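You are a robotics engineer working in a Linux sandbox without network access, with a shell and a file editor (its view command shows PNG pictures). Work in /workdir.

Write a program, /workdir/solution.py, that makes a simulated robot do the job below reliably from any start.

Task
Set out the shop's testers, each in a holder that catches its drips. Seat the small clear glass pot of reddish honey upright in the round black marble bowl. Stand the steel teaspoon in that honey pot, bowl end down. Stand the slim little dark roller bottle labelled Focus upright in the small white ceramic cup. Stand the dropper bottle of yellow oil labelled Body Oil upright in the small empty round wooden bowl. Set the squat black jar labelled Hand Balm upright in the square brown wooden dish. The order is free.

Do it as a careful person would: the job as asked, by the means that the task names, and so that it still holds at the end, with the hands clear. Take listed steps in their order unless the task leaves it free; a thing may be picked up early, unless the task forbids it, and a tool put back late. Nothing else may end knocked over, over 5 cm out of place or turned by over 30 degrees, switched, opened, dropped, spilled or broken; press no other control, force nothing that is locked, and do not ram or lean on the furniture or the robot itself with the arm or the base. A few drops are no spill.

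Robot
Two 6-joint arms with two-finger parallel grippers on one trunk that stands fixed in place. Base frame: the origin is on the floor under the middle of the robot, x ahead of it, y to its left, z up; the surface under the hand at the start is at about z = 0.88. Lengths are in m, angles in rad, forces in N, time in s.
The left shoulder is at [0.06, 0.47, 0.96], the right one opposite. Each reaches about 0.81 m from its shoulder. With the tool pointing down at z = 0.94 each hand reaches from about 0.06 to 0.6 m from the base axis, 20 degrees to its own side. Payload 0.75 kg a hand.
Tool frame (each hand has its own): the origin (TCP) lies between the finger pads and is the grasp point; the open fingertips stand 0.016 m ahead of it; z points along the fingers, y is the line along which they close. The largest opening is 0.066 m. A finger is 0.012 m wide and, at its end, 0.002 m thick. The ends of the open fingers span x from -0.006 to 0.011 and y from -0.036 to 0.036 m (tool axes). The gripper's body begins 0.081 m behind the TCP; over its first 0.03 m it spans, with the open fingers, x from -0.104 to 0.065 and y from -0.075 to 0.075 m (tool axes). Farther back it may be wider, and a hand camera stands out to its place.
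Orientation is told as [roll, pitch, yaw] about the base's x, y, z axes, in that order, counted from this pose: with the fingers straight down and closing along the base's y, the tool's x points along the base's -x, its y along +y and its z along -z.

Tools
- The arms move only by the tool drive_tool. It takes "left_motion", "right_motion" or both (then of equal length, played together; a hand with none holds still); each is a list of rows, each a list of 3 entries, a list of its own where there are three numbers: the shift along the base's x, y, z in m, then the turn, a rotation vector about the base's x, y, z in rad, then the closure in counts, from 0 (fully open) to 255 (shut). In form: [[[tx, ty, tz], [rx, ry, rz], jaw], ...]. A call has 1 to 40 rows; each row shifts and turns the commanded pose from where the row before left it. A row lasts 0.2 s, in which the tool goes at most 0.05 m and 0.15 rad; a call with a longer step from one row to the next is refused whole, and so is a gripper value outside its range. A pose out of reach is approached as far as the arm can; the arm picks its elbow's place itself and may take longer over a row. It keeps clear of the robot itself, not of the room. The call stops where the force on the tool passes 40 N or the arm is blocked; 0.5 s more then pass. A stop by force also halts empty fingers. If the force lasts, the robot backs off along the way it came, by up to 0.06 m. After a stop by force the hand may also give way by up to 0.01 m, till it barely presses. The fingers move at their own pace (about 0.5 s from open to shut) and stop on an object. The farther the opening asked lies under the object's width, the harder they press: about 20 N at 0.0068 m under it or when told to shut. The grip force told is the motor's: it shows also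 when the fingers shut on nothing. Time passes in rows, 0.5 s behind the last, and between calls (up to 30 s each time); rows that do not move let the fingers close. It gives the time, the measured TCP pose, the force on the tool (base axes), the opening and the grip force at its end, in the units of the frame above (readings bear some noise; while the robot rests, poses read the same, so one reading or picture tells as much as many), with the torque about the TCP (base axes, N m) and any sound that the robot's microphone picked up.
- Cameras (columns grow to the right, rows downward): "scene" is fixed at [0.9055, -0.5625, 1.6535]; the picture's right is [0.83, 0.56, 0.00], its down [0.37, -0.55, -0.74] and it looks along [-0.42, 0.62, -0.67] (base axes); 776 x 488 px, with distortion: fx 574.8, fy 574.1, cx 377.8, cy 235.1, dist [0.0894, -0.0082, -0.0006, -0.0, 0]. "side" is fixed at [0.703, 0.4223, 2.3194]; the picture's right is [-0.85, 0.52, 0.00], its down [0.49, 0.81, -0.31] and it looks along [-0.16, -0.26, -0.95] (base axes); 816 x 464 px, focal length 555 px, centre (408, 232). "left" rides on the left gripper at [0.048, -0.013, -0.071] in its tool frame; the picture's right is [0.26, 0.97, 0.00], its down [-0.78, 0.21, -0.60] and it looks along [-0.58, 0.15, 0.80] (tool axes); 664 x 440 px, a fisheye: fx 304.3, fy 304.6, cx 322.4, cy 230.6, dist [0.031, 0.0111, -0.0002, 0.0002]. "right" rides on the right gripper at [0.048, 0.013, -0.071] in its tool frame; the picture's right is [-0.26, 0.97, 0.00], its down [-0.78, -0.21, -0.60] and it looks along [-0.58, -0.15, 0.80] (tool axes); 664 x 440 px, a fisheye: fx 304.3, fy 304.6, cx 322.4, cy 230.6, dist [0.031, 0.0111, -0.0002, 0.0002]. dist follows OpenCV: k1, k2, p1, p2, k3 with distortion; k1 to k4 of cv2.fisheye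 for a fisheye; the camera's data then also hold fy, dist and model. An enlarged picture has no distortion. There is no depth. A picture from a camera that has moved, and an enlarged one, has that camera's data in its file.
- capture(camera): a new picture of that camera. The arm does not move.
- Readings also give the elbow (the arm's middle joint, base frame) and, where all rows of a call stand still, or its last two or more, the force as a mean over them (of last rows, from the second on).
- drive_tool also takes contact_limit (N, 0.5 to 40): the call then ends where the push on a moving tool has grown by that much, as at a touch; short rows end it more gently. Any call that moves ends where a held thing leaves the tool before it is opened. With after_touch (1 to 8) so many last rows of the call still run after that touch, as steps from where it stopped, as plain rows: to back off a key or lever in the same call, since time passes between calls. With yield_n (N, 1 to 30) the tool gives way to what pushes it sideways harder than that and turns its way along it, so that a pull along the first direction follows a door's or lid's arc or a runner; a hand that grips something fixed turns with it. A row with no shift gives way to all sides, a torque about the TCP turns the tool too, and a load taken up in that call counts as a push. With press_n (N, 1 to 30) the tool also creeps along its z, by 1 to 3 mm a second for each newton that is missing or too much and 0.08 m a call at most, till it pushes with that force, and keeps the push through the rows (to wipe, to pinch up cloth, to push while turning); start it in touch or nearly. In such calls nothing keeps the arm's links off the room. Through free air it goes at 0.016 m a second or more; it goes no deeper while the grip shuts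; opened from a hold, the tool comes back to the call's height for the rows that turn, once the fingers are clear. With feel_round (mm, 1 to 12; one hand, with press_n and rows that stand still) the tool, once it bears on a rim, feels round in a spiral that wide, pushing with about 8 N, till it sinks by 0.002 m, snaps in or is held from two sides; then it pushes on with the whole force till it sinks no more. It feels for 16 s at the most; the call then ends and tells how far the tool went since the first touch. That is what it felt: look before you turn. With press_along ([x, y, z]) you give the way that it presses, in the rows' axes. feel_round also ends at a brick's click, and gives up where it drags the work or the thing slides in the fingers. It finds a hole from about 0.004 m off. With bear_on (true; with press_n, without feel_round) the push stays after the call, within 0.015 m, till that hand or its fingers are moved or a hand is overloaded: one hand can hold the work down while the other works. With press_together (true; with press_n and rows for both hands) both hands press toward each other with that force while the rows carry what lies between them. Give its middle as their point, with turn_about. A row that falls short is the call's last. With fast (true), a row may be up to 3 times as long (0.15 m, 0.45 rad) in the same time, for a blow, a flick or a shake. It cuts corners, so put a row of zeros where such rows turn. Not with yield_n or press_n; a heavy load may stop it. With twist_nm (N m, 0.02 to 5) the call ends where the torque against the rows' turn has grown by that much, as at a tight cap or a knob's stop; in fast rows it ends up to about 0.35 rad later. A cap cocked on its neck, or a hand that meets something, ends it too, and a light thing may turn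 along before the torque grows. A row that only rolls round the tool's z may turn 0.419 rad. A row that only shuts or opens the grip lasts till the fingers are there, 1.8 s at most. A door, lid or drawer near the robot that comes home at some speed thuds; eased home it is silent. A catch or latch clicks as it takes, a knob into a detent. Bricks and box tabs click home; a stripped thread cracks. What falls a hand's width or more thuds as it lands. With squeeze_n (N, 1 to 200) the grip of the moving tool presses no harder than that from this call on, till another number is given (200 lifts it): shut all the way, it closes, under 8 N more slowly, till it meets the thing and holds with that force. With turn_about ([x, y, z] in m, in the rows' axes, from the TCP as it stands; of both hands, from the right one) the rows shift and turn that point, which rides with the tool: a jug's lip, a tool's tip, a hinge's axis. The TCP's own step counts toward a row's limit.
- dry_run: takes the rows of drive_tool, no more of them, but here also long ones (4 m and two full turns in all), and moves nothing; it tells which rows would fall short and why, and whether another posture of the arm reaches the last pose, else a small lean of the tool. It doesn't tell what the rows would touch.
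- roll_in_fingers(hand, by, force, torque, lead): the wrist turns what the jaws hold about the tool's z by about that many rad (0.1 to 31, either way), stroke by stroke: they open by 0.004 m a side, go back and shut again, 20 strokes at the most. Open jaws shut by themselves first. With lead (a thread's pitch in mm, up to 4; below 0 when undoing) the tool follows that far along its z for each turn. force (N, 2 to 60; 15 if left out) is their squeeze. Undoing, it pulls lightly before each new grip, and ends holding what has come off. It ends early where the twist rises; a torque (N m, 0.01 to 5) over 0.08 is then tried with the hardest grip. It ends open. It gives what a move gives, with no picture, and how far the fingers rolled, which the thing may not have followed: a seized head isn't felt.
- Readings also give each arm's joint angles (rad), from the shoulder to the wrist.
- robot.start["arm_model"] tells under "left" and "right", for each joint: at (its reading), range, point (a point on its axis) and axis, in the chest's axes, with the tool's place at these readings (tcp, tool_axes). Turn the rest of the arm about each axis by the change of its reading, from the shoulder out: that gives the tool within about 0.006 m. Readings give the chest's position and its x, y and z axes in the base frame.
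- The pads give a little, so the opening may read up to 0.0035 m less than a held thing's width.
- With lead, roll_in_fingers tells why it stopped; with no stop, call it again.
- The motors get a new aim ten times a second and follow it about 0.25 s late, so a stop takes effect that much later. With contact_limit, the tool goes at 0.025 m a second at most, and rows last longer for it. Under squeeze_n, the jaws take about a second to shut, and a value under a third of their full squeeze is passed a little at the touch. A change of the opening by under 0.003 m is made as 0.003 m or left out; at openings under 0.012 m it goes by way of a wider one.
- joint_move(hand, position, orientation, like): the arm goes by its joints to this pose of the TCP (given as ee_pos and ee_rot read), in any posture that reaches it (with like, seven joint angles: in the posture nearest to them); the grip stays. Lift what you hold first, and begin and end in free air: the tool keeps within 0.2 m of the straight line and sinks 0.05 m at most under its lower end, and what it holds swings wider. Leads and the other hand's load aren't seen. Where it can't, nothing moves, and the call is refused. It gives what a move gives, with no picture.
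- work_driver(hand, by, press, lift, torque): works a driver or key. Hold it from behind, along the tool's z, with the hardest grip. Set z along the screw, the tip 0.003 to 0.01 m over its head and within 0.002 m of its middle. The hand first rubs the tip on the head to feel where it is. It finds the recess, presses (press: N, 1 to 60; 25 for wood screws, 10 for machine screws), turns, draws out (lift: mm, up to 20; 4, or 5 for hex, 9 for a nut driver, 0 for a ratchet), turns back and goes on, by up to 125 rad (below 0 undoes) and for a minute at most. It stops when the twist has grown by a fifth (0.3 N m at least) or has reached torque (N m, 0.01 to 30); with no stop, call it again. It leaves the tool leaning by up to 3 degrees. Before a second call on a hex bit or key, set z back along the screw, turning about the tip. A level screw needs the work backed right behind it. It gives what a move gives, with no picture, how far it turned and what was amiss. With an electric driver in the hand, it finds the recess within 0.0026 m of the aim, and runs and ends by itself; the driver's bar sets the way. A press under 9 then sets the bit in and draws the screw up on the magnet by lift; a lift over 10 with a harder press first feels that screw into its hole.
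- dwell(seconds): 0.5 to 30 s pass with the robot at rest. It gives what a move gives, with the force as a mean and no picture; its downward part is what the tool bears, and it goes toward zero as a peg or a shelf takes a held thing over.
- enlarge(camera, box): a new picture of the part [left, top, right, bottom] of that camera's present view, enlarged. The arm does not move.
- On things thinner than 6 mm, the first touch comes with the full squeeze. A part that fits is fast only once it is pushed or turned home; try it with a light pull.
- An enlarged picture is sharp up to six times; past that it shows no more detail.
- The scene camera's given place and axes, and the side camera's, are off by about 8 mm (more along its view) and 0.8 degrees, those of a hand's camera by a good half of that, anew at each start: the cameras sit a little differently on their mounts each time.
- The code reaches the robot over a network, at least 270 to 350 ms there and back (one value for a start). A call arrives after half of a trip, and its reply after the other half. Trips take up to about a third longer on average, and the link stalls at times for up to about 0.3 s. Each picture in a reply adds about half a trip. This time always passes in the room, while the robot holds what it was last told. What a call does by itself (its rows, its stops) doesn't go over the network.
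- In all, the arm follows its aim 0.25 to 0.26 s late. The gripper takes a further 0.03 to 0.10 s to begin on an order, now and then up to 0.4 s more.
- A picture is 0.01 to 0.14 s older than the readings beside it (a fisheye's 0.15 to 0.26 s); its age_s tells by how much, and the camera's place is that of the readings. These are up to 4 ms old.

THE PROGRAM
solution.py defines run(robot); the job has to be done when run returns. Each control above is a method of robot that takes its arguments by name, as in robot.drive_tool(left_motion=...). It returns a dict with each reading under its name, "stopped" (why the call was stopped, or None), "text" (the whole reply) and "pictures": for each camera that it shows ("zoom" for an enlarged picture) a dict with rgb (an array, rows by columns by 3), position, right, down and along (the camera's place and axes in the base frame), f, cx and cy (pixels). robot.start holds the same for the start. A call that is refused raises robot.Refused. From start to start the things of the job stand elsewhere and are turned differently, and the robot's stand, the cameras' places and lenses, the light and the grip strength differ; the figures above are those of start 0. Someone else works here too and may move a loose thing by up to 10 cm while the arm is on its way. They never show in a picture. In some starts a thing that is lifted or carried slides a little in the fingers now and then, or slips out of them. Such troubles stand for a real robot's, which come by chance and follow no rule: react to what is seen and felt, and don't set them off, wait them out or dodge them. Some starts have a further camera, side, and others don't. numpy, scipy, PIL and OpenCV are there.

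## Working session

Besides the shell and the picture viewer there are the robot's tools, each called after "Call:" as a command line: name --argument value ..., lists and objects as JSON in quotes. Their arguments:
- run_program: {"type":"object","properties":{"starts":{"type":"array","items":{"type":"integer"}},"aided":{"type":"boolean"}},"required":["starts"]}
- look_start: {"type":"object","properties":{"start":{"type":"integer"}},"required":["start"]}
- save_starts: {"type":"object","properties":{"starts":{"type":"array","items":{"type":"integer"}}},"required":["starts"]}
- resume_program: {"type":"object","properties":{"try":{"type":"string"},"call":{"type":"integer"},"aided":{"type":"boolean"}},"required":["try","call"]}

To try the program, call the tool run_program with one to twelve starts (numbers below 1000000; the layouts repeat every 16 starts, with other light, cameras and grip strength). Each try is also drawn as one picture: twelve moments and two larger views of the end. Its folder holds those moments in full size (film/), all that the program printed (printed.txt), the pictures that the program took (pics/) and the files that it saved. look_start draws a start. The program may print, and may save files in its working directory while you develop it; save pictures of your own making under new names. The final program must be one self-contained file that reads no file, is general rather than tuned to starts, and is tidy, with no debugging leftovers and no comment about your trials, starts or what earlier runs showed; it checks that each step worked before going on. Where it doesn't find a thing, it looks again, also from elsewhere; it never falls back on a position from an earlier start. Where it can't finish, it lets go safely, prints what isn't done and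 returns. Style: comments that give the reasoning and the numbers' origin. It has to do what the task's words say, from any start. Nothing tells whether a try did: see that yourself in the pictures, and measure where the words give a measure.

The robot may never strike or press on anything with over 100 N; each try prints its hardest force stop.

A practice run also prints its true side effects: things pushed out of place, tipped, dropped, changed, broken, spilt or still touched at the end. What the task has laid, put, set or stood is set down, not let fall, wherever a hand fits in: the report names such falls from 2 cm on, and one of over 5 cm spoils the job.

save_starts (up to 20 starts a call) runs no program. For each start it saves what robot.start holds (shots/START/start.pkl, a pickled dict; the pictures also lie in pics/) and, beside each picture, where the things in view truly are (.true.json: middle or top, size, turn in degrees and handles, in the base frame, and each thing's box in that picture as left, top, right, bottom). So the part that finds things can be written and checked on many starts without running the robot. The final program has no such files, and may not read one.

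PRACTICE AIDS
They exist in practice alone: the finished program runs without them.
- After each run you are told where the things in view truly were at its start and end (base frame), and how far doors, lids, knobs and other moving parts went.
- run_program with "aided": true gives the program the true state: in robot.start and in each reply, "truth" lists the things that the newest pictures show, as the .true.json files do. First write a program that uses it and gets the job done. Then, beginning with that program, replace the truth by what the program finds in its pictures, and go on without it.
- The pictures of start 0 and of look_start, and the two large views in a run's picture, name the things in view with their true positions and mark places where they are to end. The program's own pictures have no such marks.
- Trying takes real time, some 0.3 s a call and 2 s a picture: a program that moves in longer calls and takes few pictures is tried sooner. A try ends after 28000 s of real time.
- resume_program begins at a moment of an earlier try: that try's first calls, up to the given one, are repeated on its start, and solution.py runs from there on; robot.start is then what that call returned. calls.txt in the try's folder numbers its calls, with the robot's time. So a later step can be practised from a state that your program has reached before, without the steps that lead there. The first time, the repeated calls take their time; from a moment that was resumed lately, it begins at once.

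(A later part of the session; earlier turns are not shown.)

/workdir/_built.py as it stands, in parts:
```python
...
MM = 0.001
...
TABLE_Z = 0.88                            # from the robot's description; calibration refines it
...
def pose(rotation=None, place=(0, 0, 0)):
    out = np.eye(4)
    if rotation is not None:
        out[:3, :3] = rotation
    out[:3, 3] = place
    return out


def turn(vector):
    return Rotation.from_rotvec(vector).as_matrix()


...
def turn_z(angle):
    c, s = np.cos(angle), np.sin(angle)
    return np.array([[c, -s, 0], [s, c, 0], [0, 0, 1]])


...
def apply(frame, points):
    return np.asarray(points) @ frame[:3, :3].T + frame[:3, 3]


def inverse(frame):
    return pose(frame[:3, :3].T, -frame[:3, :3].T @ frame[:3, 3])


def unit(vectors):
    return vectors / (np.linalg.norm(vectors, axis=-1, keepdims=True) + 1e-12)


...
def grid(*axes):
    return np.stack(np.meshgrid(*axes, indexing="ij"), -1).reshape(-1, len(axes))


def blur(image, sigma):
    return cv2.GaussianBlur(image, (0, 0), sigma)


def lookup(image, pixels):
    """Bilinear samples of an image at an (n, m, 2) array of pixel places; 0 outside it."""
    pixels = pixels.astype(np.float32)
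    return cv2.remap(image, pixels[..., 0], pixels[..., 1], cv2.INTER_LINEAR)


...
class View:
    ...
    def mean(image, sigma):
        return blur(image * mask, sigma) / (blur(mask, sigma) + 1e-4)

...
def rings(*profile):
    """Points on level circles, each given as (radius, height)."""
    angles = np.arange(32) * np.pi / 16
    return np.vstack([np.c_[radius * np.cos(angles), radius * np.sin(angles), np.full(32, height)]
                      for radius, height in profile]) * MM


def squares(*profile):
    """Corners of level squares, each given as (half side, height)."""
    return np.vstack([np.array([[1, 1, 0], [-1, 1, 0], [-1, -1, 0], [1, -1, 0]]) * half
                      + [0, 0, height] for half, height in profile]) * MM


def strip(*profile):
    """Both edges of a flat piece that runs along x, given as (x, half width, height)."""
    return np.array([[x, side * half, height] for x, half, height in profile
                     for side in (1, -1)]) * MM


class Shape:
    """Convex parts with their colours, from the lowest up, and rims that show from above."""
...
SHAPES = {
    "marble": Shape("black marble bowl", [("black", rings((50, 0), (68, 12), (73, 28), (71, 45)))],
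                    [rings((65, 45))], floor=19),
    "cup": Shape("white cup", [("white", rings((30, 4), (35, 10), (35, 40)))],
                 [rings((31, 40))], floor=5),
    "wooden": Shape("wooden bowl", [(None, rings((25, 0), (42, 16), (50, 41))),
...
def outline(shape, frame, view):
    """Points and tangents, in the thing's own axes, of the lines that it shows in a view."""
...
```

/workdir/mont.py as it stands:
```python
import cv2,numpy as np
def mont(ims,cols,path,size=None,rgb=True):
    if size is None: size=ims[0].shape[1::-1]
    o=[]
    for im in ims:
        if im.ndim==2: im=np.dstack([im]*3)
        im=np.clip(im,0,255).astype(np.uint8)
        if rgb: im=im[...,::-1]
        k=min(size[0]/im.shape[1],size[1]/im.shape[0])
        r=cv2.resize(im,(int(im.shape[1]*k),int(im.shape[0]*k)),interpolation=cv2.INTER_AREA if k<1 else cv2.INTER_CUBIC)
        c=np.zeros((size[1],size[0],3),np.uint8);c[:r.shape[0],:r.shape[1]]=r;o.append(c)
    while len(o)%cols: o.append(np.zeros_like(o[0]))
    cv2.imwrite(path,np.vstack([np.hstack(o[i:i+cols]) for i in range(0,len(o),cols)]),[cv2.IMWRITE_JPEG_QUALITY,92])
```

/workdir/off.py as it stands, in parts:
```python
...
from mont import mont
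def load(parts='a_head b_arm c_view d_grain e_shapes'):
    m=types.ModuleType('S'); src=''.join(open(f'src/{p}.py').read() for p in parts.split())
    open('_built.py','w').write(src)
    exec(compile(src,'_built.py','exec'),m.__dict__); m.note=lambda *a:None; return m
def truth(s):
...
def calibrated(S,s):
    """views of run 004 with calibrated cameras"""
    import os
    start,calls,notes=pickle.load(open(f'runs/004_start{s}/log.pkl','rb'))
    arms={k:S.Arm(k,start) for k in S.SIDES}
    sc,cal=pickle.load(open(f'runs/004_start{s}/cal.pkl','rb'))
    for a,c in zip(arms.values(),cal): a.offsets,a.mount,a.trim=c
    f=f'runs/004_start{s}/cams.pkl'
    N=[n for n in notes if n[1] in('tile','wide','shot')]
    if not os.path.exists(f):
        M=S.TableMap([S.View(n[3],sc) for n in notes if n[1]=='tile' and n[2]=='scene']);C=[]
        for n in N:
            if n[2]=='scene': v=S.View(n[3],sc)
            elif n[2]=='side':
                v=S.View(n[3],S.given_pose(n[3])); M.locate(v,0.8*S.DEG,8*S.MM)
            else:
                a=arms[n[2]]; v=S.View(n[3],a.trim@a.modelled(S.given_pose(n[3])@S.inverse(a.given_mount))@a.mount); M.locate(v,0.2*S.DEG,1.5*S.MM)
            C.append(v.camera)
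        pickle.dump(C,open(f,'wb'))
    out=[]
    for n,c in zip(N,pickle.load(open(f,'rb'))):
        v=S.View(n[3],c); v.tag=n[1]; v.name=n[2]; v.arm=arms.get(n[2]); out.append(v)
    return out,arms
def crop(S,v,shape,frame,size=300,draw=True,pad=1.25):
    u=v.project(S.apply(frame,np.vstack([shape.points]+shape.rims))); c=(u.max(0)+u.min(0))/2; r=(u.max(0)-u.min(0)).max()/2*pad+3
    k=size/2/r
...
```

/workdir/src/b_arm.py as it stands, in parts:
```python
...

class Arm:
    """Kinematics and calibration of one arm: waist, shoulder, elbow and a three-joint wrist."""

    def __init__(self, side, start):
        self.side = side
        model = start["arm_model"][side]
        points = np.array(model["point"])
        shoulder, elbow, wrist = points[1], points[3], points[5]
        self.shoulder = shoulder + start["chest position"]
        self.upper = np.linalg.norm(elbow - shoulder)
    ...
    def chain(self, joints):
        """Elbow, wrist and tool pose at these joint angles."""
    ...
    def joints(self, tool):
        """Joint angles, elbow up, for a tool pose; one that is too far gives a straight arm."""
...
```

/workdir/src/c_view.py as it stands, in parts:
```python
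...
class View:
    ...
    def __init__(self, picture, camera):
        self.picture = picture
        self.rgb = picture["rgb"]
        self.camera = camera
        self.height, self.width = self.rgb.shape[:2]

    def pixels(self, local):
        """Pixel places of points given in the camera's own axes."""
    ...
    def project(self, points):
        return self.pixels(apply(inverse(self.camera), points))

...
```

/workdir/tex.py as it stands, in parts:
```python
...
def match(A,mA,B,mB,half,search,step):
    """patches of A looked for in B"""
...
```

View /workdir/v/a.jpg

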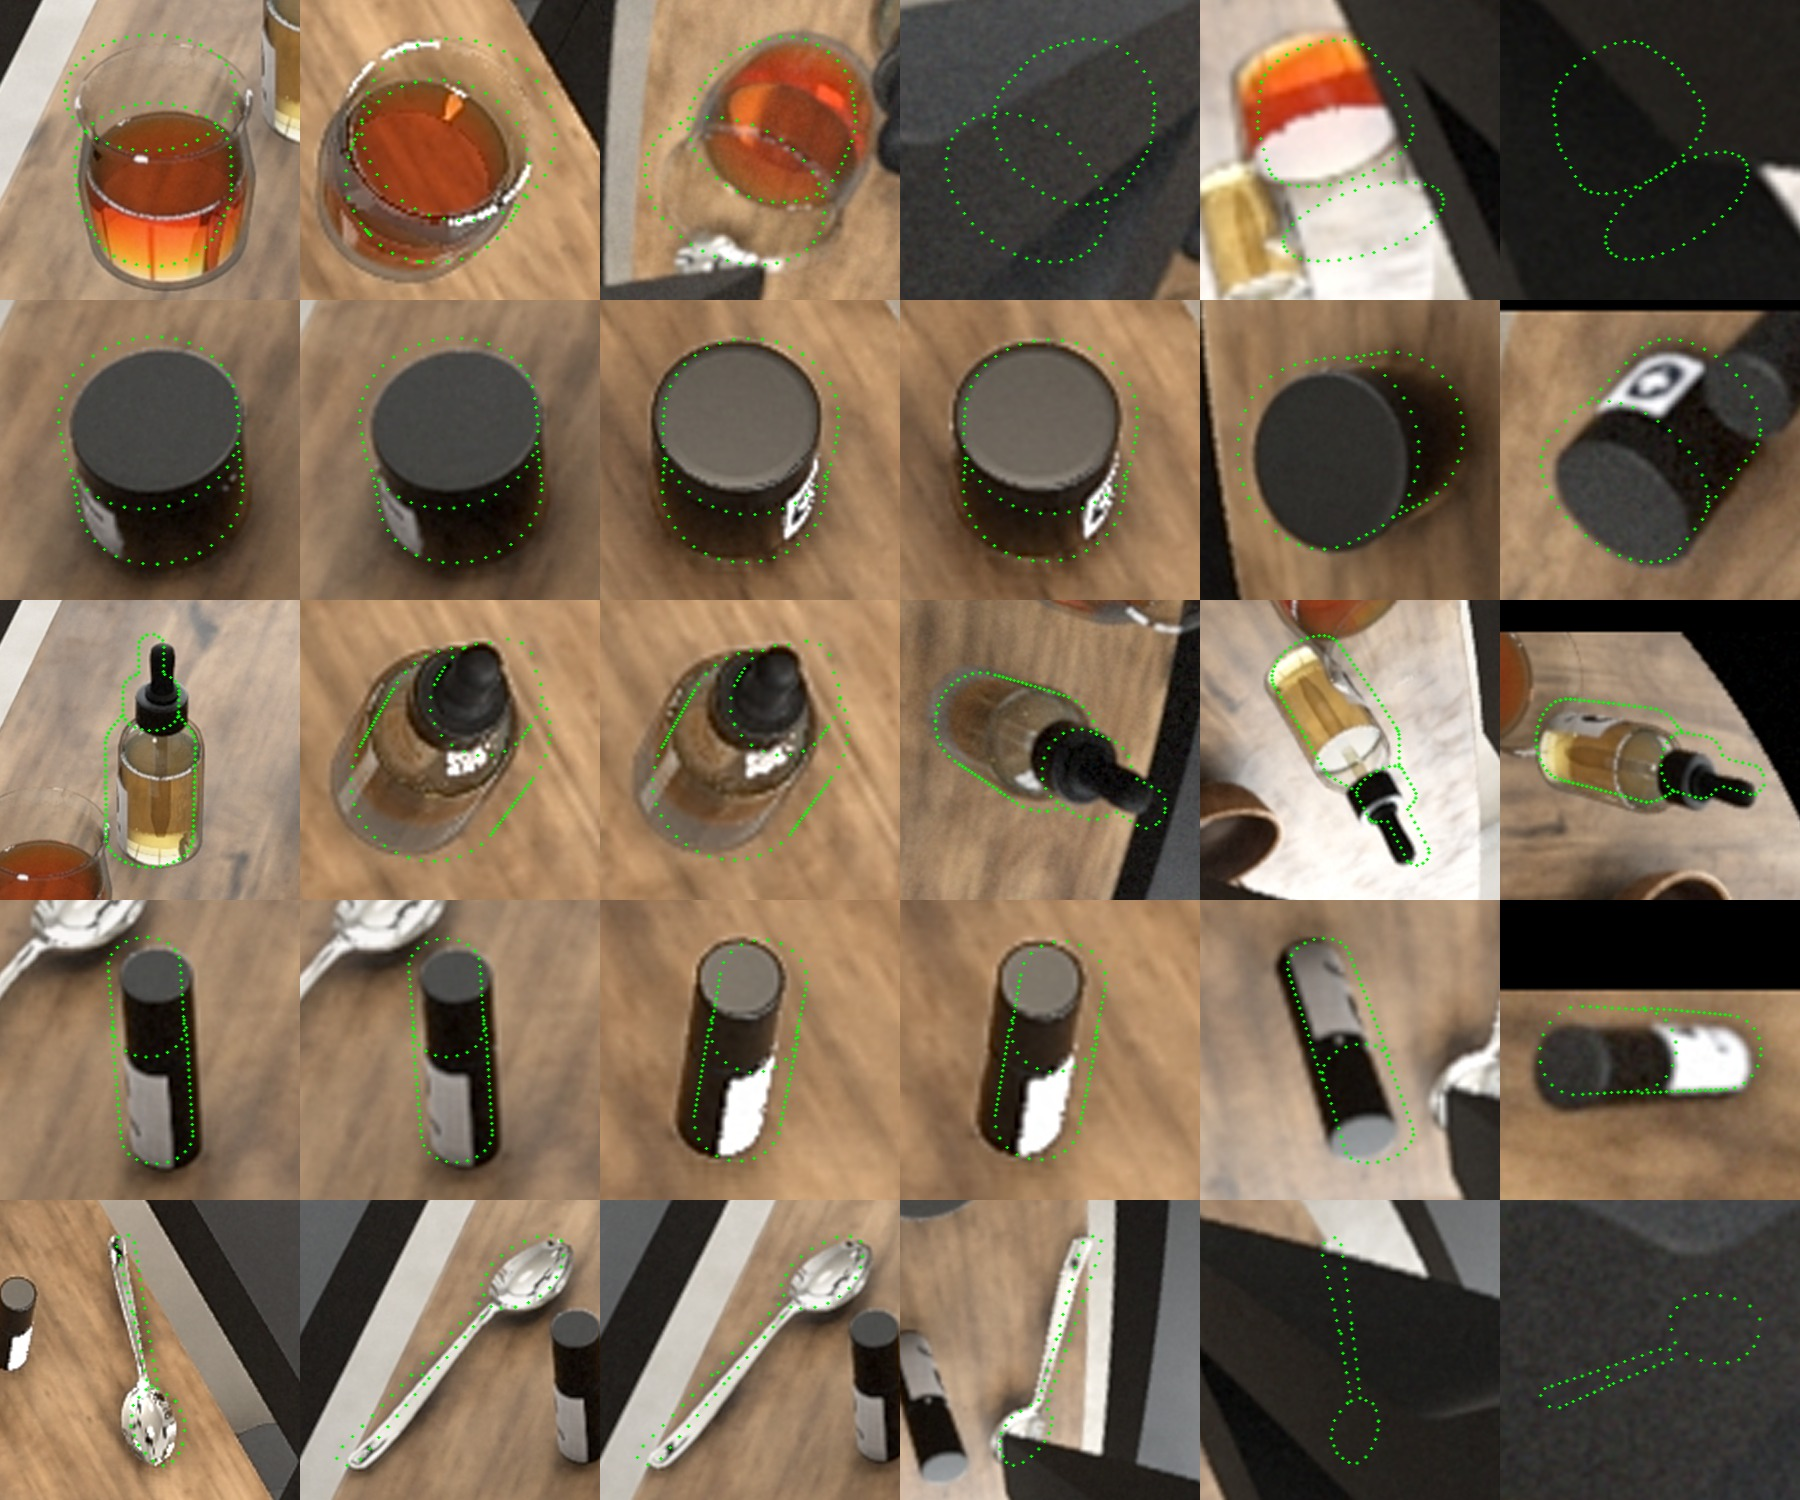

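```bash
cd /workdir && python - <<'E'
import re
s=open('src/c_view.py').read()
s=s.replace('''        self.height, self.width = self.rgb.shape[:2]
''','''        self.height, self.width = self.rgb.shape[:2]
        self.clear = np.ones((self.height, self.width), np.float32)     # 0 where the robot is
''')
s=s.rstrip()+'''

    def cover(self, points):
        """Marks what a convex piece of the robot hides."""
        pixels = np.clip(self.project(points), -5000, 5000).astype(np.int32)
        cv2.fillConvexPoly(self.clear, cv2.convexHull(pixels), 0)

    @cached_property
    def tone(self):
        """Log brightness, redness and yellowness; the offset calms the noise of dark pixels."""
        red, green, blue = cv2.split(np.log(blur(self.rgb.astype(np.float32), 0.7) + 12))
        return np.dstack([(red + green + blue) / 3, red - green, green - blue])

    @cached_property
    def wood(self):
        """Mask of the pixels that are coloured like the table under any of the usual lights."""
        bright, red, yellow = cv2.split(self.tone)
        return ((red > 0.045) & (red < 0.5) & (red < 1.6 * yellow + 0.03) & (yellow < 0.7)
                & (bright > np.log(42)))

    @cached_property
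    def edges(self):
        """Edge strength by doubled direction, (cos, sin), blurred widely and narrowly.

        It is taken against its surroundings, so that faint glass counts beside black plastic.
        """
        fields = []
        for sigma in (2.2, 0.7):
            image = blur(self.tone, sigma) * np.float32([1, 2, 2])
            dx, dy = (cv2.Sobel(image, -1, *order, scale=(sigma + 0.5) / 8)
                      for order in ((1, 0), (0, 1)))
            xx, yy, xy = (dx * dx).sum(-1), (dy * dy).sum(-1), (dx * dy).sum(-1)
            strength = np.sqrt(xx + yy) + 1e-4
            scale = self.clear / strength / (blur(strength, 2 * sigma + 2) + 0.04)
            fields.append(np.dstack([(xx - yy) * scale, 2 * xy * scale]))
        return fields


'''
open('src/c_view.py','w').write(s)
s=open('src/b_arm.py').read()
s=s.replace('''class Arm:
''','''def block(xs, ys, zs):
    return grid(xs, ys, zs) * MM


def hand_parts(opening):
    """The gripper as convex pieces in the tool frame: two fingers, rail, motor and camera."""
    # Sections of a finger (mm): its x limits, its y limits from the jaw's face, and its z.
    finger = np.vstack([block((-2, 9), (0, 3), [16]), block((-14, 16), (3, 16), [-20]),
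                        block((-22, 24), (5, 27), [-45]), block((-24, 26), (5, 40), [-62])])
    finger += [0, opening / 2, 0]
    return [finger, finger * [1, -1, 1], block((-28, 35), (-75, 75), (-111, -66)),
            block((-40, 65), (-35, 35), (-190, -68)), block((-106, -40), (-25, 25), (-140, -78))]


class Arm:
''')
s=s.rstrip()+'''

    def pieces(self):
        """The whole arm as convex pieces in the base frame; its links are about 0.09 m thick."""
        elbow, wrist, _ = self.chain(self.joints(self.read))
        tool, cube = self.tool, block(*[(-45, 45)] * 3)
        links = [(self.shoulder, elbow), (elbow, wrist), (wrist, apply(tool, [0, 0, -0.17]))]
        return ([apply(tool, part) for part in hand_parts(self.opening)]
                + [np.vstack([a + cube, b + cube]) for a, b in links])


'''
open('src/b_arm.py','w').write(s)
E
cat > src/f_find.py <<'E'
# ---------------------------------------------------------------------------------------------
# Finding and measuring things
# ---------------------------------------------------------------------------------------------

def moved(frame, changes):
    """Poses for rows of (x, y, z, turn about the vertical) added to a pose."""
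    frames = np.tile(frame, (len(changes), 1, 1))
    frames[:, :3, :3] = turn(changes[:, 3:] * [0, 0, 1]) @ frame[:3, :3]
    frames[:, :3, 3] += changes[:, :3]
    return frames


def edge_scores(shape, frames, views, level):
    """How well the outline lies on edges at each of some nearby poses: about 1 for a full match."""
    middle = frames[len(frames) // 2]
    total, count = np.zeros(len(frames)), 10
    for view in views:
        points, tangents = outline(shape, middle, view)
        pixels = view.project(apply(middle, points))
        seen = lookup(view.clear, pixels[None])[0] > 0.5
        along = unit(view.project(apply(middle, points + MM * tangents)) - pixels)[seen]
        if seen.sum() < 8:
            continue
        normal = np.c_[along[:, 1]**2 - along[:, 0]**2, -2 * along[:, 0] * along[:, 1]]
        local = inverse(view.camera) @ frames
        pixels = view.pixels(points[seen] @ local[:, :3, :3].transpose(0, 2, 1) + local[:, None, :3, 3])
        total += np.einsum("fpk,pk->f", lookup(view.edges[level], pixels), normal)
        count += seen.sum()
    return total / count


def fit(shape, frame, views, reach=8 * MM):
    """Slides and turns a thing on its support till its outline matches; gives pose and score."""
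    for level, step in ((0, reach / 4), (1, 0.8 * MM), (1, 0.3 * MM)):
        steps = np.arange(-4, 5) * step
        turns = steps / shape.radius if shape.symmetry else [0]
        frames = moved(frame, grid(steps, steps, [0], turns))
        scores = edge_scores(shape, frames, views, level)
        frame = frames[scores.argmax()]
    return frame, scores.max()


E
sed -i "s/e_shapes')/e_shapes f_find')/" off.py
python - <<'E'
s=open('/workdir/off.py').read()
s=s.replace("out.append(v)\n","""out.append(v)
        if v.arm:
            for p in S.hand_parts(0.068)[:2]: v.cover(S.apply(c@S.inverse(v.arm.mount),p))
""")
open('/workdir/off.py','w').write(s)
E
cat > t7.py <<'E'
from off import *
S=load(); globals().update({k:v for k,v in S.__dict__.items() if k[0]!='_'})
np.set_printoptions(precision=1,suppress=True,linewidth=160)
FIT={}
for s in (1,3,4,6,10,13):
    V,arms=calibrated(S,s); T=truth(s); print('start',s)
    if s==1: mont([v.rgb*(0.5+0.5*v.clear[...,None])+60*(1-v.clear[...,None]) for v in V if v.arm][3:9],3,'v/b.jpg')
    V=[v for v in V if v.tag!='wide']
    for name,sh in SHAPES.items():
        fr=pose(turn_z(T[name][1]),[*T[name][0],TABLE_Z]); t0=time.time()
        f,sc=fit(sh,fr,V); o=f'  {name:8s} {(f-fr)[:2,3]/MM} {sc:.2f} t{time.time()-t0:.1f}'
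        FIT[s,name]=f
        for k in ('scene','side','left','right'):
            g,sc=fit(sh,f,[v for v in V if v.name==k]); o+=f' | {k} {(g-f)[:2,3]/MM} {sc:.2f}'
        print(o)
pickle.dump(FIT,open('fit004.pkl','wb'))
E
python t7.py
```

```text
start 1
  marble   [ 2.  -4.6] 0.70 t0.6 | scene [-2.5 -1.3] 0.62 | side [ 1.9 -5.7] 0.80 | left [ 0.5 -0.3] 0.77 | right [-5.3 -8. ] 0.76
  cup      [-0.3 -6.5] 1.24 t0.2 | scene [ 0.3 -0.3] 1.13 | side [-0.3  0. ] 1.28 | left [ 0.3 -0.9] 1.13 | right [-0.3  0. ] 1.24
  wooden   [ 3.5 -5.7] 1.07 t0.0 | scene [0.  0.8] 1.12 | side [0. 0.] 1.02 | left [-0.5 -0.3] 0.87 | right [ 1.7 -0.9] 1.19
  dish     [-1.6 -7.9] 0.60 t0.1 | scene [0.3 0.3] 0.72 | side [-0.2  5.5] 0.71 | left [-1.7  1.6] 0.59 | right [-2.5  0.7] 0.66
  pot      [ 2.  -5.5] 0.61 t0.0 | scene [-1.1  3.2] 0.69 | side [ 2.1 -0.1] 0.79 | left [-1.7 -0.5] 0.69 | right [ 0.3 -2.8] 0.54
  jar      [-2.  -4.3] 0.91 t0.0 | scene [0.3 1.1] 0.86 | side [0.1 0.4] 0.71 | left [-0.5 -0.8] 0.91 | right [ 0.  -0.8] 1.01
  dropper  [ 2.5 -4.8] 0.76 t0.0 | scene [ 0.  -0.3] 0.93 | side [-0.5  0. ] 0.73 | left [ 0.3 -0.3] 0.78 | right [1.6 4.4] 0.72
  roller   [-0.5 -4.5] 1.09 t0.0 | scene [ 0.  -0.8] 1.12 | side [-3.9 -3.1] 0.97 | left [-0.5  0.5] 1.24 | right [0.3 0. ] 1.01
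  spoon    [ 0.  -4.3] 1.20 t0.1 | scene [ 0.  -0.8] 1.15 | side [-0.3 -0.5] 1.27 | left [ 0.  -1.5] 1.14 | right [-0.3  1.5] 1.10
start 3
  marble   [-2.8 -2. ] 0.77 t0.6 | scene [0.5 0.5] 0.74 | side [3.4 1.1] 0.75 | left [0.3 0. ] 0.85 | right [-0.3 -0.9] 0.73
  cup      [-2.3 -2.3] 1.34 t0.1 | scene [0.3 0. ] 1.31 | side [0.  0.3] 1.38 | left [ 0.  -0.7] 1.31 | right [0. 0.] 1.26
  wooden   [ 0.  -2.8] 1.12 t0.1 | scene [ 1.2 -0.3] 1.10 | side [0. 0.] 1.17 | left [-0.3  0.3] 1.15 | right [-0.5 -1.2] 1.11
  dish     [-0.3 -0.4] 0.61 t0.1 | scene [ 0.3 -0.3] 0.78 | side [0. 0.] 0.69 | left [-2.  -3.7] 0.56 | right [-4.8  0.8] 0.54
  pot      [-0.8 -2.9] 0.60 t0.0 | scene [ 2.7 -0.8] 0.77 | side [2.2 1.8] 0.67 | left [0.3 2. ] 0.49 | right [0.5 0.2] 0.57
  jar      [-2.3 -0.7] 0.76 t0.0 | scene [ 2.3 -0.6] 0.69 | side [0. 0.] 0.74 | left [-0.5  0.4] 0.73 | right [-0.6 -0.6] 0.79
  dropper  [-0.5 -2. ] 0.72 t0.0 | scene [-1.6  0. ] 0.73 | side [ 0.5 -0.3] 0.69 | left [ 0.4 -1.8] 0.72 | right [0.3 1.3] 0.82
  roller   [-2.  -1.5] 1.09 t0.0 | scene [-0.8  0.5] 1.09 | side [0.3 0.3] 1.24 | left [-0.3 -1.2] 0.83 | right [ 0.  -0.3] 1.09
  spoon    [-2.1 -1.4] 1.14 t0.0 | scene [ 0.  -0.3] 1.15 | side [ 0.8 -0.8] 1.25 | left [1.5 0.4] 0.97 | right [-0.7  0.8] 1.09
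start 4
  marble   [ 0.  -1.6] 0.70 t0.6 | scene [ 1.2 -1.5] 0.69 | side [ 0.4 -0.9] 0.81 | left [0.5 2.8] 0.72 | right [0.6 1.8] 0.73
  cup      [ 1.7 -0.3] 1.26 t0.1 | scene [ 0.  -0.3] 1.36 | side [0.  0.3] 1.29 | left [ 0.3 -0.7] 1.06 | right [0.3 0. ] 1.25
  wooden   [2.  0.3] 1.07 t0.0 | scene [0.3 0.8] 1.24 | side [-0.1  0. ] 1.22 | left [-0.3 -0.3] 1.05 | right [ 0. -2.] 0.97
  dish     [-0.3  2.5] 0.62 t0.1 | scene [ 0.  -0.3] 0.51 | side [ 1.9 -0.3] 0.71 | left [ 2.  -0.2] 0.73 | right [-0.8 -4.8] 0.58
  pot      [ 2.3 -0.7] 0.64 t0.0 | scene [0.  0.3] 0.72 | side [0.  3.2] 0.79 | left [0.4 0. ] 0.54 | right [ 0.  -0.4] 0.61
  jar      [1.5 0.3] 0.75 t0.0 | scene [0.8 1.9] 0.75 | side [ 0.4 -0.1] 0.74 | left [-0.8  0. ] 0.68 | right [0.3 0. ] 0.77
  dropper  [ 1.7 -0.3] 0.76 t0.0 | scene [-0.3 -0.3] 0.94 | side [-0.3  0. ] 0.75 | left [-0.3 -0.8] 0.74 | right [0.3 1.7] 0.71
  roller   [1.5 0.3] 1.11 t0.0 | scene [-0.3 -0.6] 1.18 | side [-0.3 -0.3] 1.21 | left [-0.5 -0.5] 0.94 | right [ 0.  -0.5] 1.05
  spoon    [ 0.8 -2.3] 1.02 t0.0 | scene [-0.3 -0.6] 0.96 | side [0.3 0.6] 1.10 | left [-12.4 -12.4] 0.00 | right [-1.5 -1.1] 0.78
start 6
  marble   [-4.8  4.9] 0.74 t0.7 | scene [1.7 0.1] 0.73 | side [ 3.6 -5.1] 0.83 | left [-0.5 -0.8] 0.71 | right [ 1.9 -4.8] 0.77
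  cup      [-2.8  1.5] 1.28 t0.1 | scene [ 0.3 -0.3] 1.35 | side [0.  0.5] 1.24 | left [ 0.3 -0.4] 1.31 | right [ 0.  -0.3] 1.15
  wooden   [-6.3  2.3] 1.03 t0.1 | scene [ 1.3 -1.2] 1.01 | side [0.3 0.7] 1.20 | left [-0.5  0. ] 1.02 | right [ 0.3 -0.8] 1.03
  dish     [ 1.1 -2.5] 0.66 t0.1 | scene [ 0.3 -0.3] 0.85 | side [-2.7  0. ] 0.70 | left [-1.2  5.2] 0.56 | right [-5.6  1.5] 0.64
  pot      [-3.5 -0.4] 0.60 t0.0 | scene [ 0.9 -1.5] 0.62 | side [-0.6  4.6] 0.75 | left [-0.5  4.1] 0.55 | right [0.3 0. ] 0.57
  jar      [-2.5  0.8] 0.76 t0.0 | scene [ 1.5 -2.3] 0.82 | side [0.5 1.4] 0.77 | left [0.  0.5] 0.69 | right [-0.3  0. ] 0.76
  dropper  [-5.5  1.2] 0.76 t0.0 | scene [-1.1  1.1] 0.86 | side [0.  0.8] 0.69 | left [ 0.  -0.5] 0.83 | right [0.  3.7] 0.79
  roller   [-3.5  0.3] 1.10 t0.0 | scene [-0.5  0. ] 1.25 | side [0.  0.8] 1.11 | left [ 0.3 -0.8] 1.02 | right [ 0.3 -0.4] 1.03
  spoon    [-4.8  0.8] 1.06 t0.0 | scene [-0.3  0.3] 0.94 | side [ 0.5 -2.8] 1.04 | left [ 1.4 -1.7] 0.90 | right [-11.8 -12.4] 0.35
start 10
  marble   [ 3.7 -2. ] 0.86 t0.6 | scene [0. 0.] 0.90 | side [1.2 0.5] 0.89 | left [-0.3  0.3] 0.79 | right [-0.5 -1.7] 0.89
  cup      [ 3.5 -2.9] 1.24 t0.1 | scene [ 0.  -0.3] 1.32 | side [0. 0.] 1.28 | left [-0.3 -0.4] 1.10 | right [-0.3  0. ] 1.22
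  wooden   [ 5.7 -3.7] 1.08 t0.1 | scene [ 0.5 -2. ] 1.14 | side [0.5 0.5] 1.23 | left [-0.3  0. ] 1.01 | right [ 0.  -0.9] 1.14
  dish     [ 0.  -3.7] 0.60 t0.1 | scene [ 0.3 -1.3] 0.66 | side [ 4.8 -1.5] 0.59 | left [ 2.8 -0.4] 0.61 | right [-0.3  1.1] 0.64
  pot      [ 6.5 -4. ] 0.63 t0.0 | scene [ 0.  -2.5] 0.76 | side [2.3 0.5] 0.63 | left [-0.6  3.7] 0.62 | right [ 0.  -0.5] 0.63
  jar      [ 3.2 -1.5] 0.76 t0.0 | scene [ 0.9 -2. ] 0.83 | side [0.5 0.5] 0.86 | left [-0.3  1.4] 0.65 | right [0. 0.] 0.73
  dropper  [ 5.5 -2.5] 0.76 t0.0 | scene [-0.3  0.8] 0.73 | side [ 0.3 -0.3] 0.75 | left [-0.3  0. ] 0.75 | right [0.3 2.4] 0.77
  roller   [ 3.7 -2. ] 1.15 t0.0 | scene [ 0.3 -1.4] 1.18 | side [0. 0.] 1.25 | left [0. 0.] 0.99 | right [0. 0.] 1.03
  spoon    [ 4.6 -1.1] 1.08 t0.0 | scene [-0.8 -1.6] 1.07 | side [0. 0.] 1.10 | left [-2.7 -0.5] 0.50 | right [-0.8  0. ] 0.87
start 13
  marble   [-0.3 -3.7] 0.82 t0.6 | scene [ 0.1 -1.4] 0.78 | side [3.9 2. ] 0.87 | left [0.5 0.9] 0.85 | right [ 0.5 -1.7] 0.87
  cup      [ 0.  -3.7] 1.25 t0.1 | scene [ 0.6 -0.3] 1.36 | side [0.3 0.1] 1.35 | left [ 0.  -1.7] 0.96 | right [0. 0.] 1.31
  wooden   [ 3.5 -4.3] 1.12 t0.1 | scene [ 1.2 -0.8] 1.08 | side [0.3 0.3] 1.19 | left [-0.5  0. ] 1.02 | right [-0.3 -0.8] 1.22
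  dish     [ 0.9 -0.5] 0.64 t0.1 | scene [ 1.3 -4. ] 0.82 | side [0.  0.8] 0.69 | left [0. 0.] 0.59 | right [-4.3 -1.2] 0.66
  pot      [ 3.2 -3.7] 0.62 t0.0 | scene [-0.9 -0.5] 0.76 | side [-0.4  3.2] 0.80 | left [1.1 4.3] 0.59 | right [-2.4  1.8] 0.57
  jar      [ 0.3 -1.5] 0.76 t0.0 | scene [ 2.  -1.7] 0.79 | side [ 0.  -0.3] 0.83 | left [-0.8  0.9] 0.71 | right [-0.5  0.3] 0.79
  dropper  [ 2.5 -2.9] 0.77 t0.0 | scene [-1.1  0.8] 0.87 | side [ 0.  -0.3] 0.76 | left [-0.3 -0.8] 0.74 | right [0.3 1.7] 0.80
  roller   [ 0.5 -2.5] 1.10 t0.0 | scene [ 0.  -0.5] 1.06 | side [0.5 0.5] 1.21 | left [-0.3  0. ] 0.93 | right [0.3 0. ] 1.14
  spoon    [ 0.8 -3.5] 0.98 t0.0 | scene [-0.3  0.3] 0.80 | side [0.  0.5] 1.09 | left [ 2.8 -2. ] 0.78 | right [-0.5  0. ] 0.88
```

View /workdir/v/b.jpg

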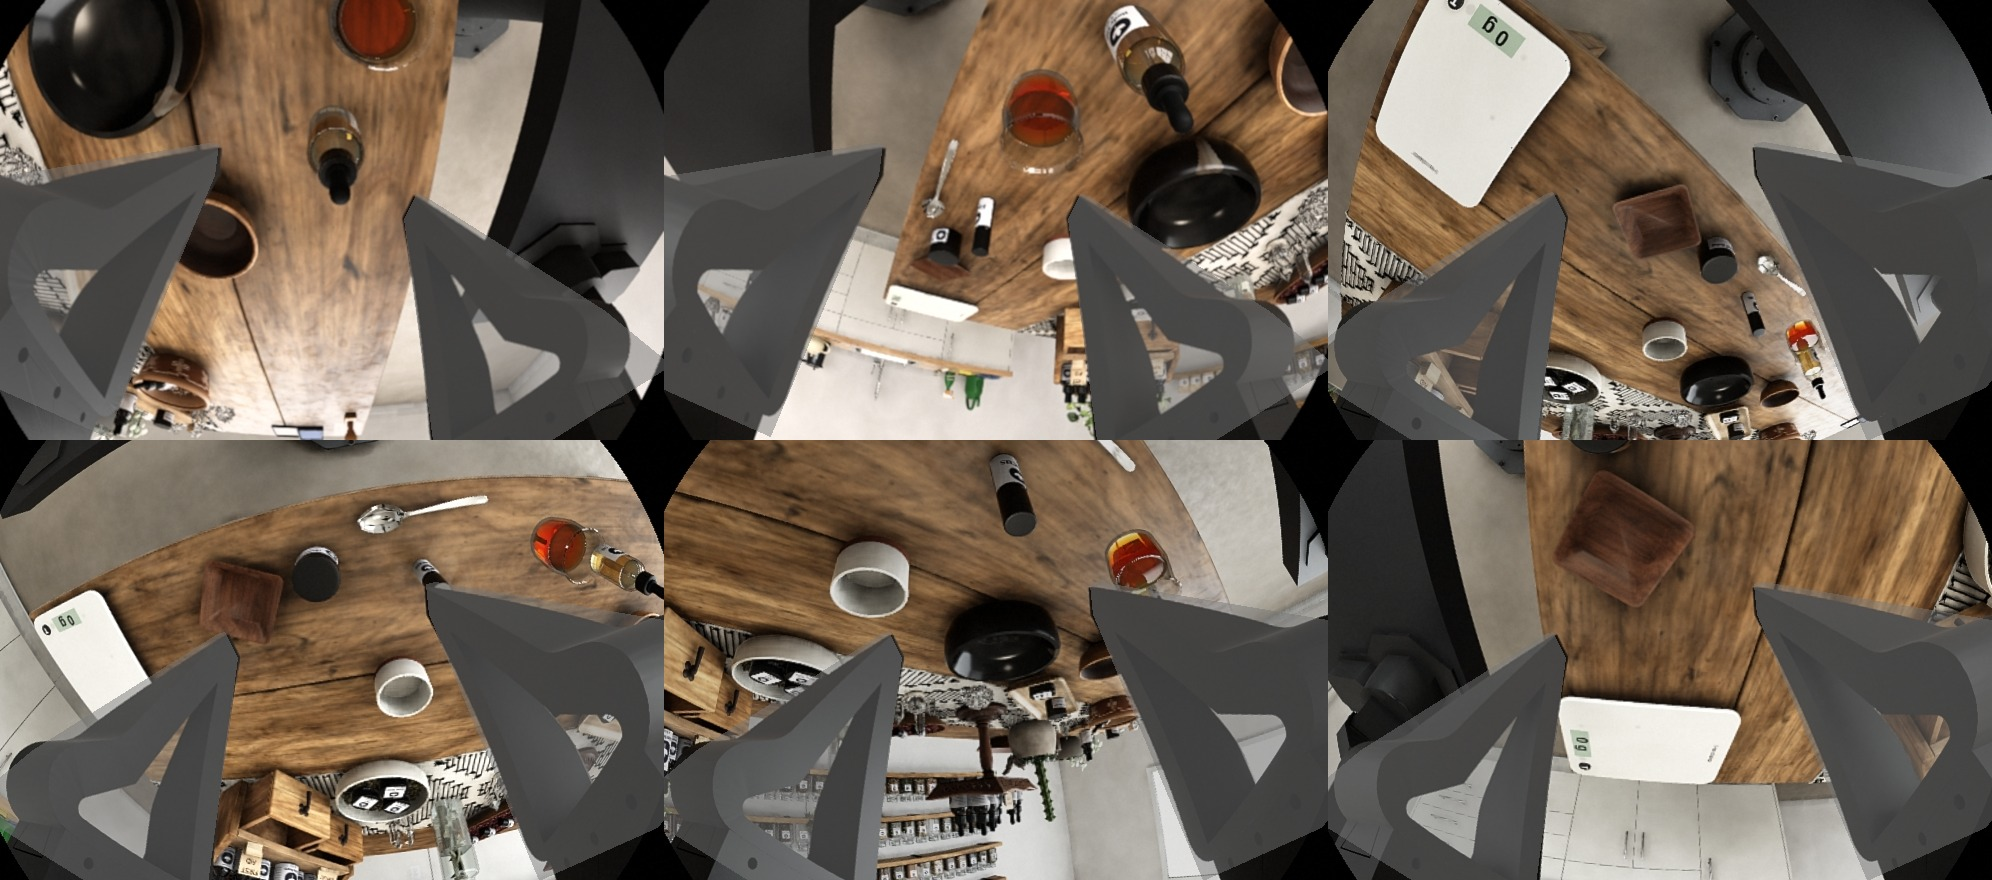

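```bash
cd /workdir && cat > t8.py <<'E'
from off import *
S=load(); globals().update({k:v for k,v in S.__dict__.items() if k[0]!='_'})
np.set_printoptions(precision=1,suppress=True,linewidth=160)
FIT=pickle.load(open('fit004.pkl','rb')); TRUE={}
names=['marble','cup','wooden','pot','jar','dropper','roller']
R=np.arange(2,80,0.5);H=np.arange(-4,125,0.5)
acc={n:0 for n in names}; cnt={n:0 for n in names}
for s in (1,3,4,6,10,13):
    V,arms=calibrated(S,s); T=truth(s); V=[v for v in V if v.tag!='wide']
    good=['cup','wooden','jar','dropper','roller']
    A=np.array([T[n][0]@[1,1j] for n in good]);B=np.array([FIT[s,n][:2,3]@[1,1j] for n in good])
    k,c=np.linalg.lstsq(np.c_[A,np.ones(5)],B,rcond=None)[0]
    print(s,'scale',abs(k),'rot',np.angle(k,deg=True),'res',np.abs(k*A+c-B)/MM)
    for n in SHAPES:
        z=k*(T[n][0]@[1,1j])+c; TRUE[s,n]=pose(turn_z(T[n][1]+np.angle(k)),[z.real,z.imag,TABLE_Z])
    for n in names:
        a=np.arange(48)*np.pi/24; fr=TRUE[s,n]
        P=np.stack([R[None,:,None]*np.cos(a)+0*H[:,None,None],R[None,:,None]*np.sin(a)+0*H[:,None,None],H[:,None,None]+0*R[None,:,None]*a],-1)*MM
        m=SHAPES[n]; hi=np.searchsorted(H,m.height/MM+(36 if n=='pot' else 8)); ri=np.searchsorted(R,m.radius/MM+8)
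        P=P[:hi,:ri]; t=np.c_[-np.sin(a),np.cos(a),0*a]
        for v in V:
            if v.clear[tuple(np.clip(v.project(fr[:3,3]+[0,0,.03])[::-1],0,[v.height-1,v.width-1]).astype(int))]==0: continue
            u=v.project(P+fr[:3,3]).reshape(-1,48,2); al=unit(v.project(P+fr[:3,3]+MM*t).reshape(-1,48,2)-u)
            e=lookup(v.edges[1],u); sc=e[...,0]*(al[...,1]**2-al[...,0]**2)-e[...,1]*2*al[...,0]*al[...,1]
            acc[n]=acc[n]+sc.sum(1).reshape(hi,ri); cnt[n]=cnt[n]+lookup(v.clear,u).sum(1).reshape(hi,ri)
pickle.dump(TRUE,open('true004.pkl','wb'))
from scipy.ndimage import maximum_filter
ims=[]
for n in names:
    m=acc[n]/cnt[n]; pk=np.argwhere((maximum_filter(m,5)==m)&(m>0.3)); pk=sorted(pk,key=lambda p:-m[tuple(p)])[:7]
    print(n,[(float(R[j]),float(H[i]),round(float(m[i,j]),2)) for i,j in pk])
    ims.append(cv2.resize(np.clip(m[::-1]*220,0,255),None,fx=3,fy=3,interpolation=0))
mont(ims,7,'v/a.jpg',(280,500))
E
python t8.py
```

```text
1 scale 1.0010075024582719 rot -0.6584317297372605 res [0.5 0.2 0.4 0.3 0.2]
3 scale 0.9976823741551664 rot -0.3416917112319041 res [0.3 0.  0.4 0.1 0.2]
4 scale 1.0000098040886325 rot -0.057045462876795336 res [0.3 0.3 0.2 0.4 0.2]
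6 scale 1.001749218468597 rot 0.46771613210037905 res [0.1 0.1 0.4 0.1 0.4]
10 scale 0.9976521014017619 rot -0.38800173352059747 res [0.3 0.2 0.1 0.2 0.2]
13 scale 0.9969884938364986 rot -0.445731790617014 res [0.2 0.1 0.4 0.3 0.3]
marble [(66.5, 45.5, 1.19), (73.0, 44.5, 1.17), (72.5, 7.0, 0.56), (73.0, 8.5, 0.56), (73.5, 10.0, 0.56), (47.0, 21.5, 0.43), (49.0, 25.5, 0.43)]
cup [(35.5, 40.5, 1.37), (35.0, 8.5, 1.02), (31.5, 40.0, 0.87), (29.5, 32.0, 0.53), (30.0, 14.5, 0.37), (23.0, 13.0, 0.31)]
wooden [(45.5, 40.5, 1.48), (50.0, 39.0, 0.94), (22.5, 7.0, 0.66), (39.0, 11.5, 0.56), (41.5, 14.0, 0.55)]
pot [(26.5, 35.5, 0.82), (26.5, 10.0, 0.64), (31.0, 29.5, 0.62), (29.5, 18.0, 0.54), (26.5, 66.0, 0.51), (27.0, 61.5, 0.5), (30.5, 39.0, 0.48)]
jar [(23.0, 40.0, 1.29), (24.0, 3.0, 0.43)]
dropper [(11.5, 76.5, 0.82), (11.5, 89.0, 0.71), (19.5, 57.0, 0.61), (5.0, 115.0, 0.51), (20.5, 5.5, 0.41), (20.0, 45.5, 0.38)]
roller [(9.0, 72.0, 1.08), (10.5, 2.5, 0.69), (9.0, 42.5, 0.59)]
```

View /workdir/v/a.jpg

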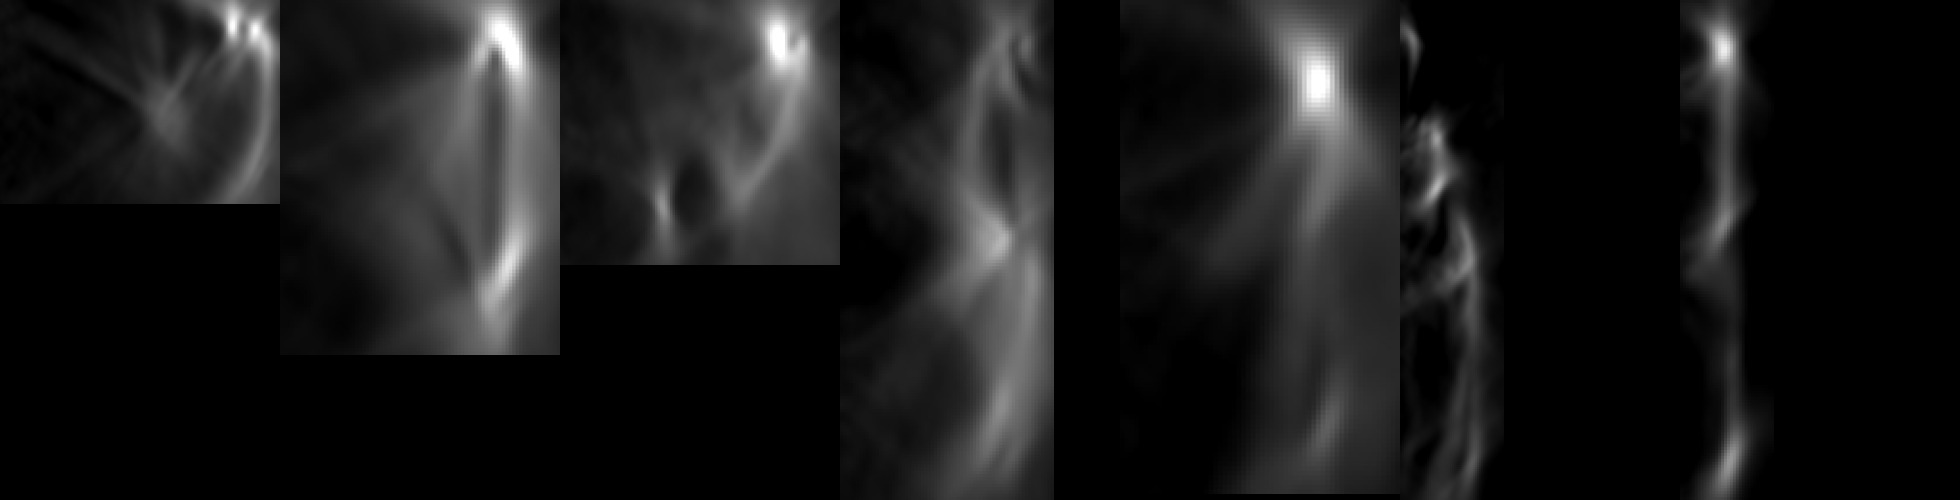

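```bash
cd /workdir && cat > t9.py <<'E'
from off import *
S=load(); globals().update({k:v for k,v in S.__dict__.items() if k[0]!='_'})
np.set_printoptions(precision=1,suppress=True,linewidth=160)
TRUE=pickle.load(open('true004.pkl','rb'))
name=sys.argv[1]; D=[]
for s in (1,3,4,6,10,13):
    V,arms=calibrated(S,s); fr=TRUE[s,name]; W=[]
    for v in V:
        u=v.project(apply(fr,SHAPES[name].points))
        if v.tag!='wide' and lookup(v.clear,u[None]).mean()>0.7:
            v.edges; del v.__dict__['tone']; v.edges[0]=None; W.append(v)
    D.append((fr,W))
def mk(p):
    if name=='dish': return Shape('',[('b',squares((p[0],p[1]),(p[2],p[3])))],[squares((p[4],p[5]))],symmetry=1)
    if name=='spoon':
        return Shape('',[('s',strip((p[0],p[1],p[2]),(-60,p[3],p[4]),(-20,p[5],p[6]))),('s',strip((-20,p[5],p[6]),(10,p[7],p[8]),(p[9],p[10],p[11]))),
          ('s',strip((p[9],p[10],p[11]),(32,p[12],p[13]),(44,p[14],p[15]),(56,p[16],p[17]),(65,p[18],p[19]),(p[20],2,p[21])))],symmetry=1)
    if name=='pot': return Shape('',[('g',rings((p[0],p[1]),(p[2],18),(p[3],30),(p[4],p[5]))),('h',rings((p[6],p[7]),(p[8],22),(p[9],p[10])))],[rings((p[9],p[10])),rings((p[11],p[12]))])
p=np.array({'dish':[28,0,40.5,20,40.5,20],'spoon':[-70,3,2,5,2,3.5,7,2.5,11,25,3,10,11,8,14.5,8,12.5,9,7,10,70,10],'pot':[25,3,29.5,31,27,58,23,6,27,26.5,35.5,28,66]}[name],float)
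def f(p):
    sh=mk(p); return np.mean([edge_scores(sh,fr[None],W,1)[0] for fr,W in D])
best=f(p); print(best)
for step in (2,1,1,0.5):
    for i in range(len(p)):
        for d in (step,-step):
            while True:
                q=p.copy(); q[i]+=d; v=f(q)
                if v>best+3e-4: best,p=v,q
                else: break
    print(round(best,3),p)
E
(python t9.py dish; python t9.py pot) > o1 2>&1 & python t9.py spoon; wait; cat o1
```

```text
0.9413214629192287
1.068 [-68.    3.    0.    5.    0.    3.5   7.    2.5  13.   25.   -1.   12.   13.   10.   16.5  10.   14.5   9.    9.   10.   70.   10. ]
1.127 [-68.    3.    0.    5.    0.    3.5   7.    2.5  12.   25.   -2.   12.   11.   11.   15.5   9.   13.5  10.    9.   10.   71.   11. ]
1.156 [-68.    3.    0.    5.    0.    3.5   7.    2.5  14.   24.   -2.   13.   12.   11.   15.5   9.   13.5   9.    9.   11.   70.   11. ]
1.161 [-68.    3.    0.    5.    0.    3.5   7.    2.5  14.   24.   -2.   13.   12.   10.5  15.5   9.   13.5   9.    9.   11.   70.5  11. ]
0.49208743958995815
0.803 [34.   4.  42.5 20.  42.5 20. ]
0.824 [30.   4.  42.5 19.  42.5 19. ]
0.826 [29.   4.  42.5 19.  42.5 19. ]
0.875 [29.   4.  43.  19.5 43.  19.5]
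0.6823606109765673
0.732 [23.   3.  27.5 31.  29.  58.  23.   4.  27.  26.5 35.5 26.  66. ]
0.753 [24.   3.  27.5 31.  28.  59.  24.   5.  28.  26.5 35.5 26.  66. ]
0.754 [24.   4.  27.5 31.  28.  59.  24.   5.  28.  26.5 35.5 26.  66. ]
0.761 [24.   4.5 28.  31.  28.  59.  24.   5.  29.  26.5 35.  26.5 66. ]
```

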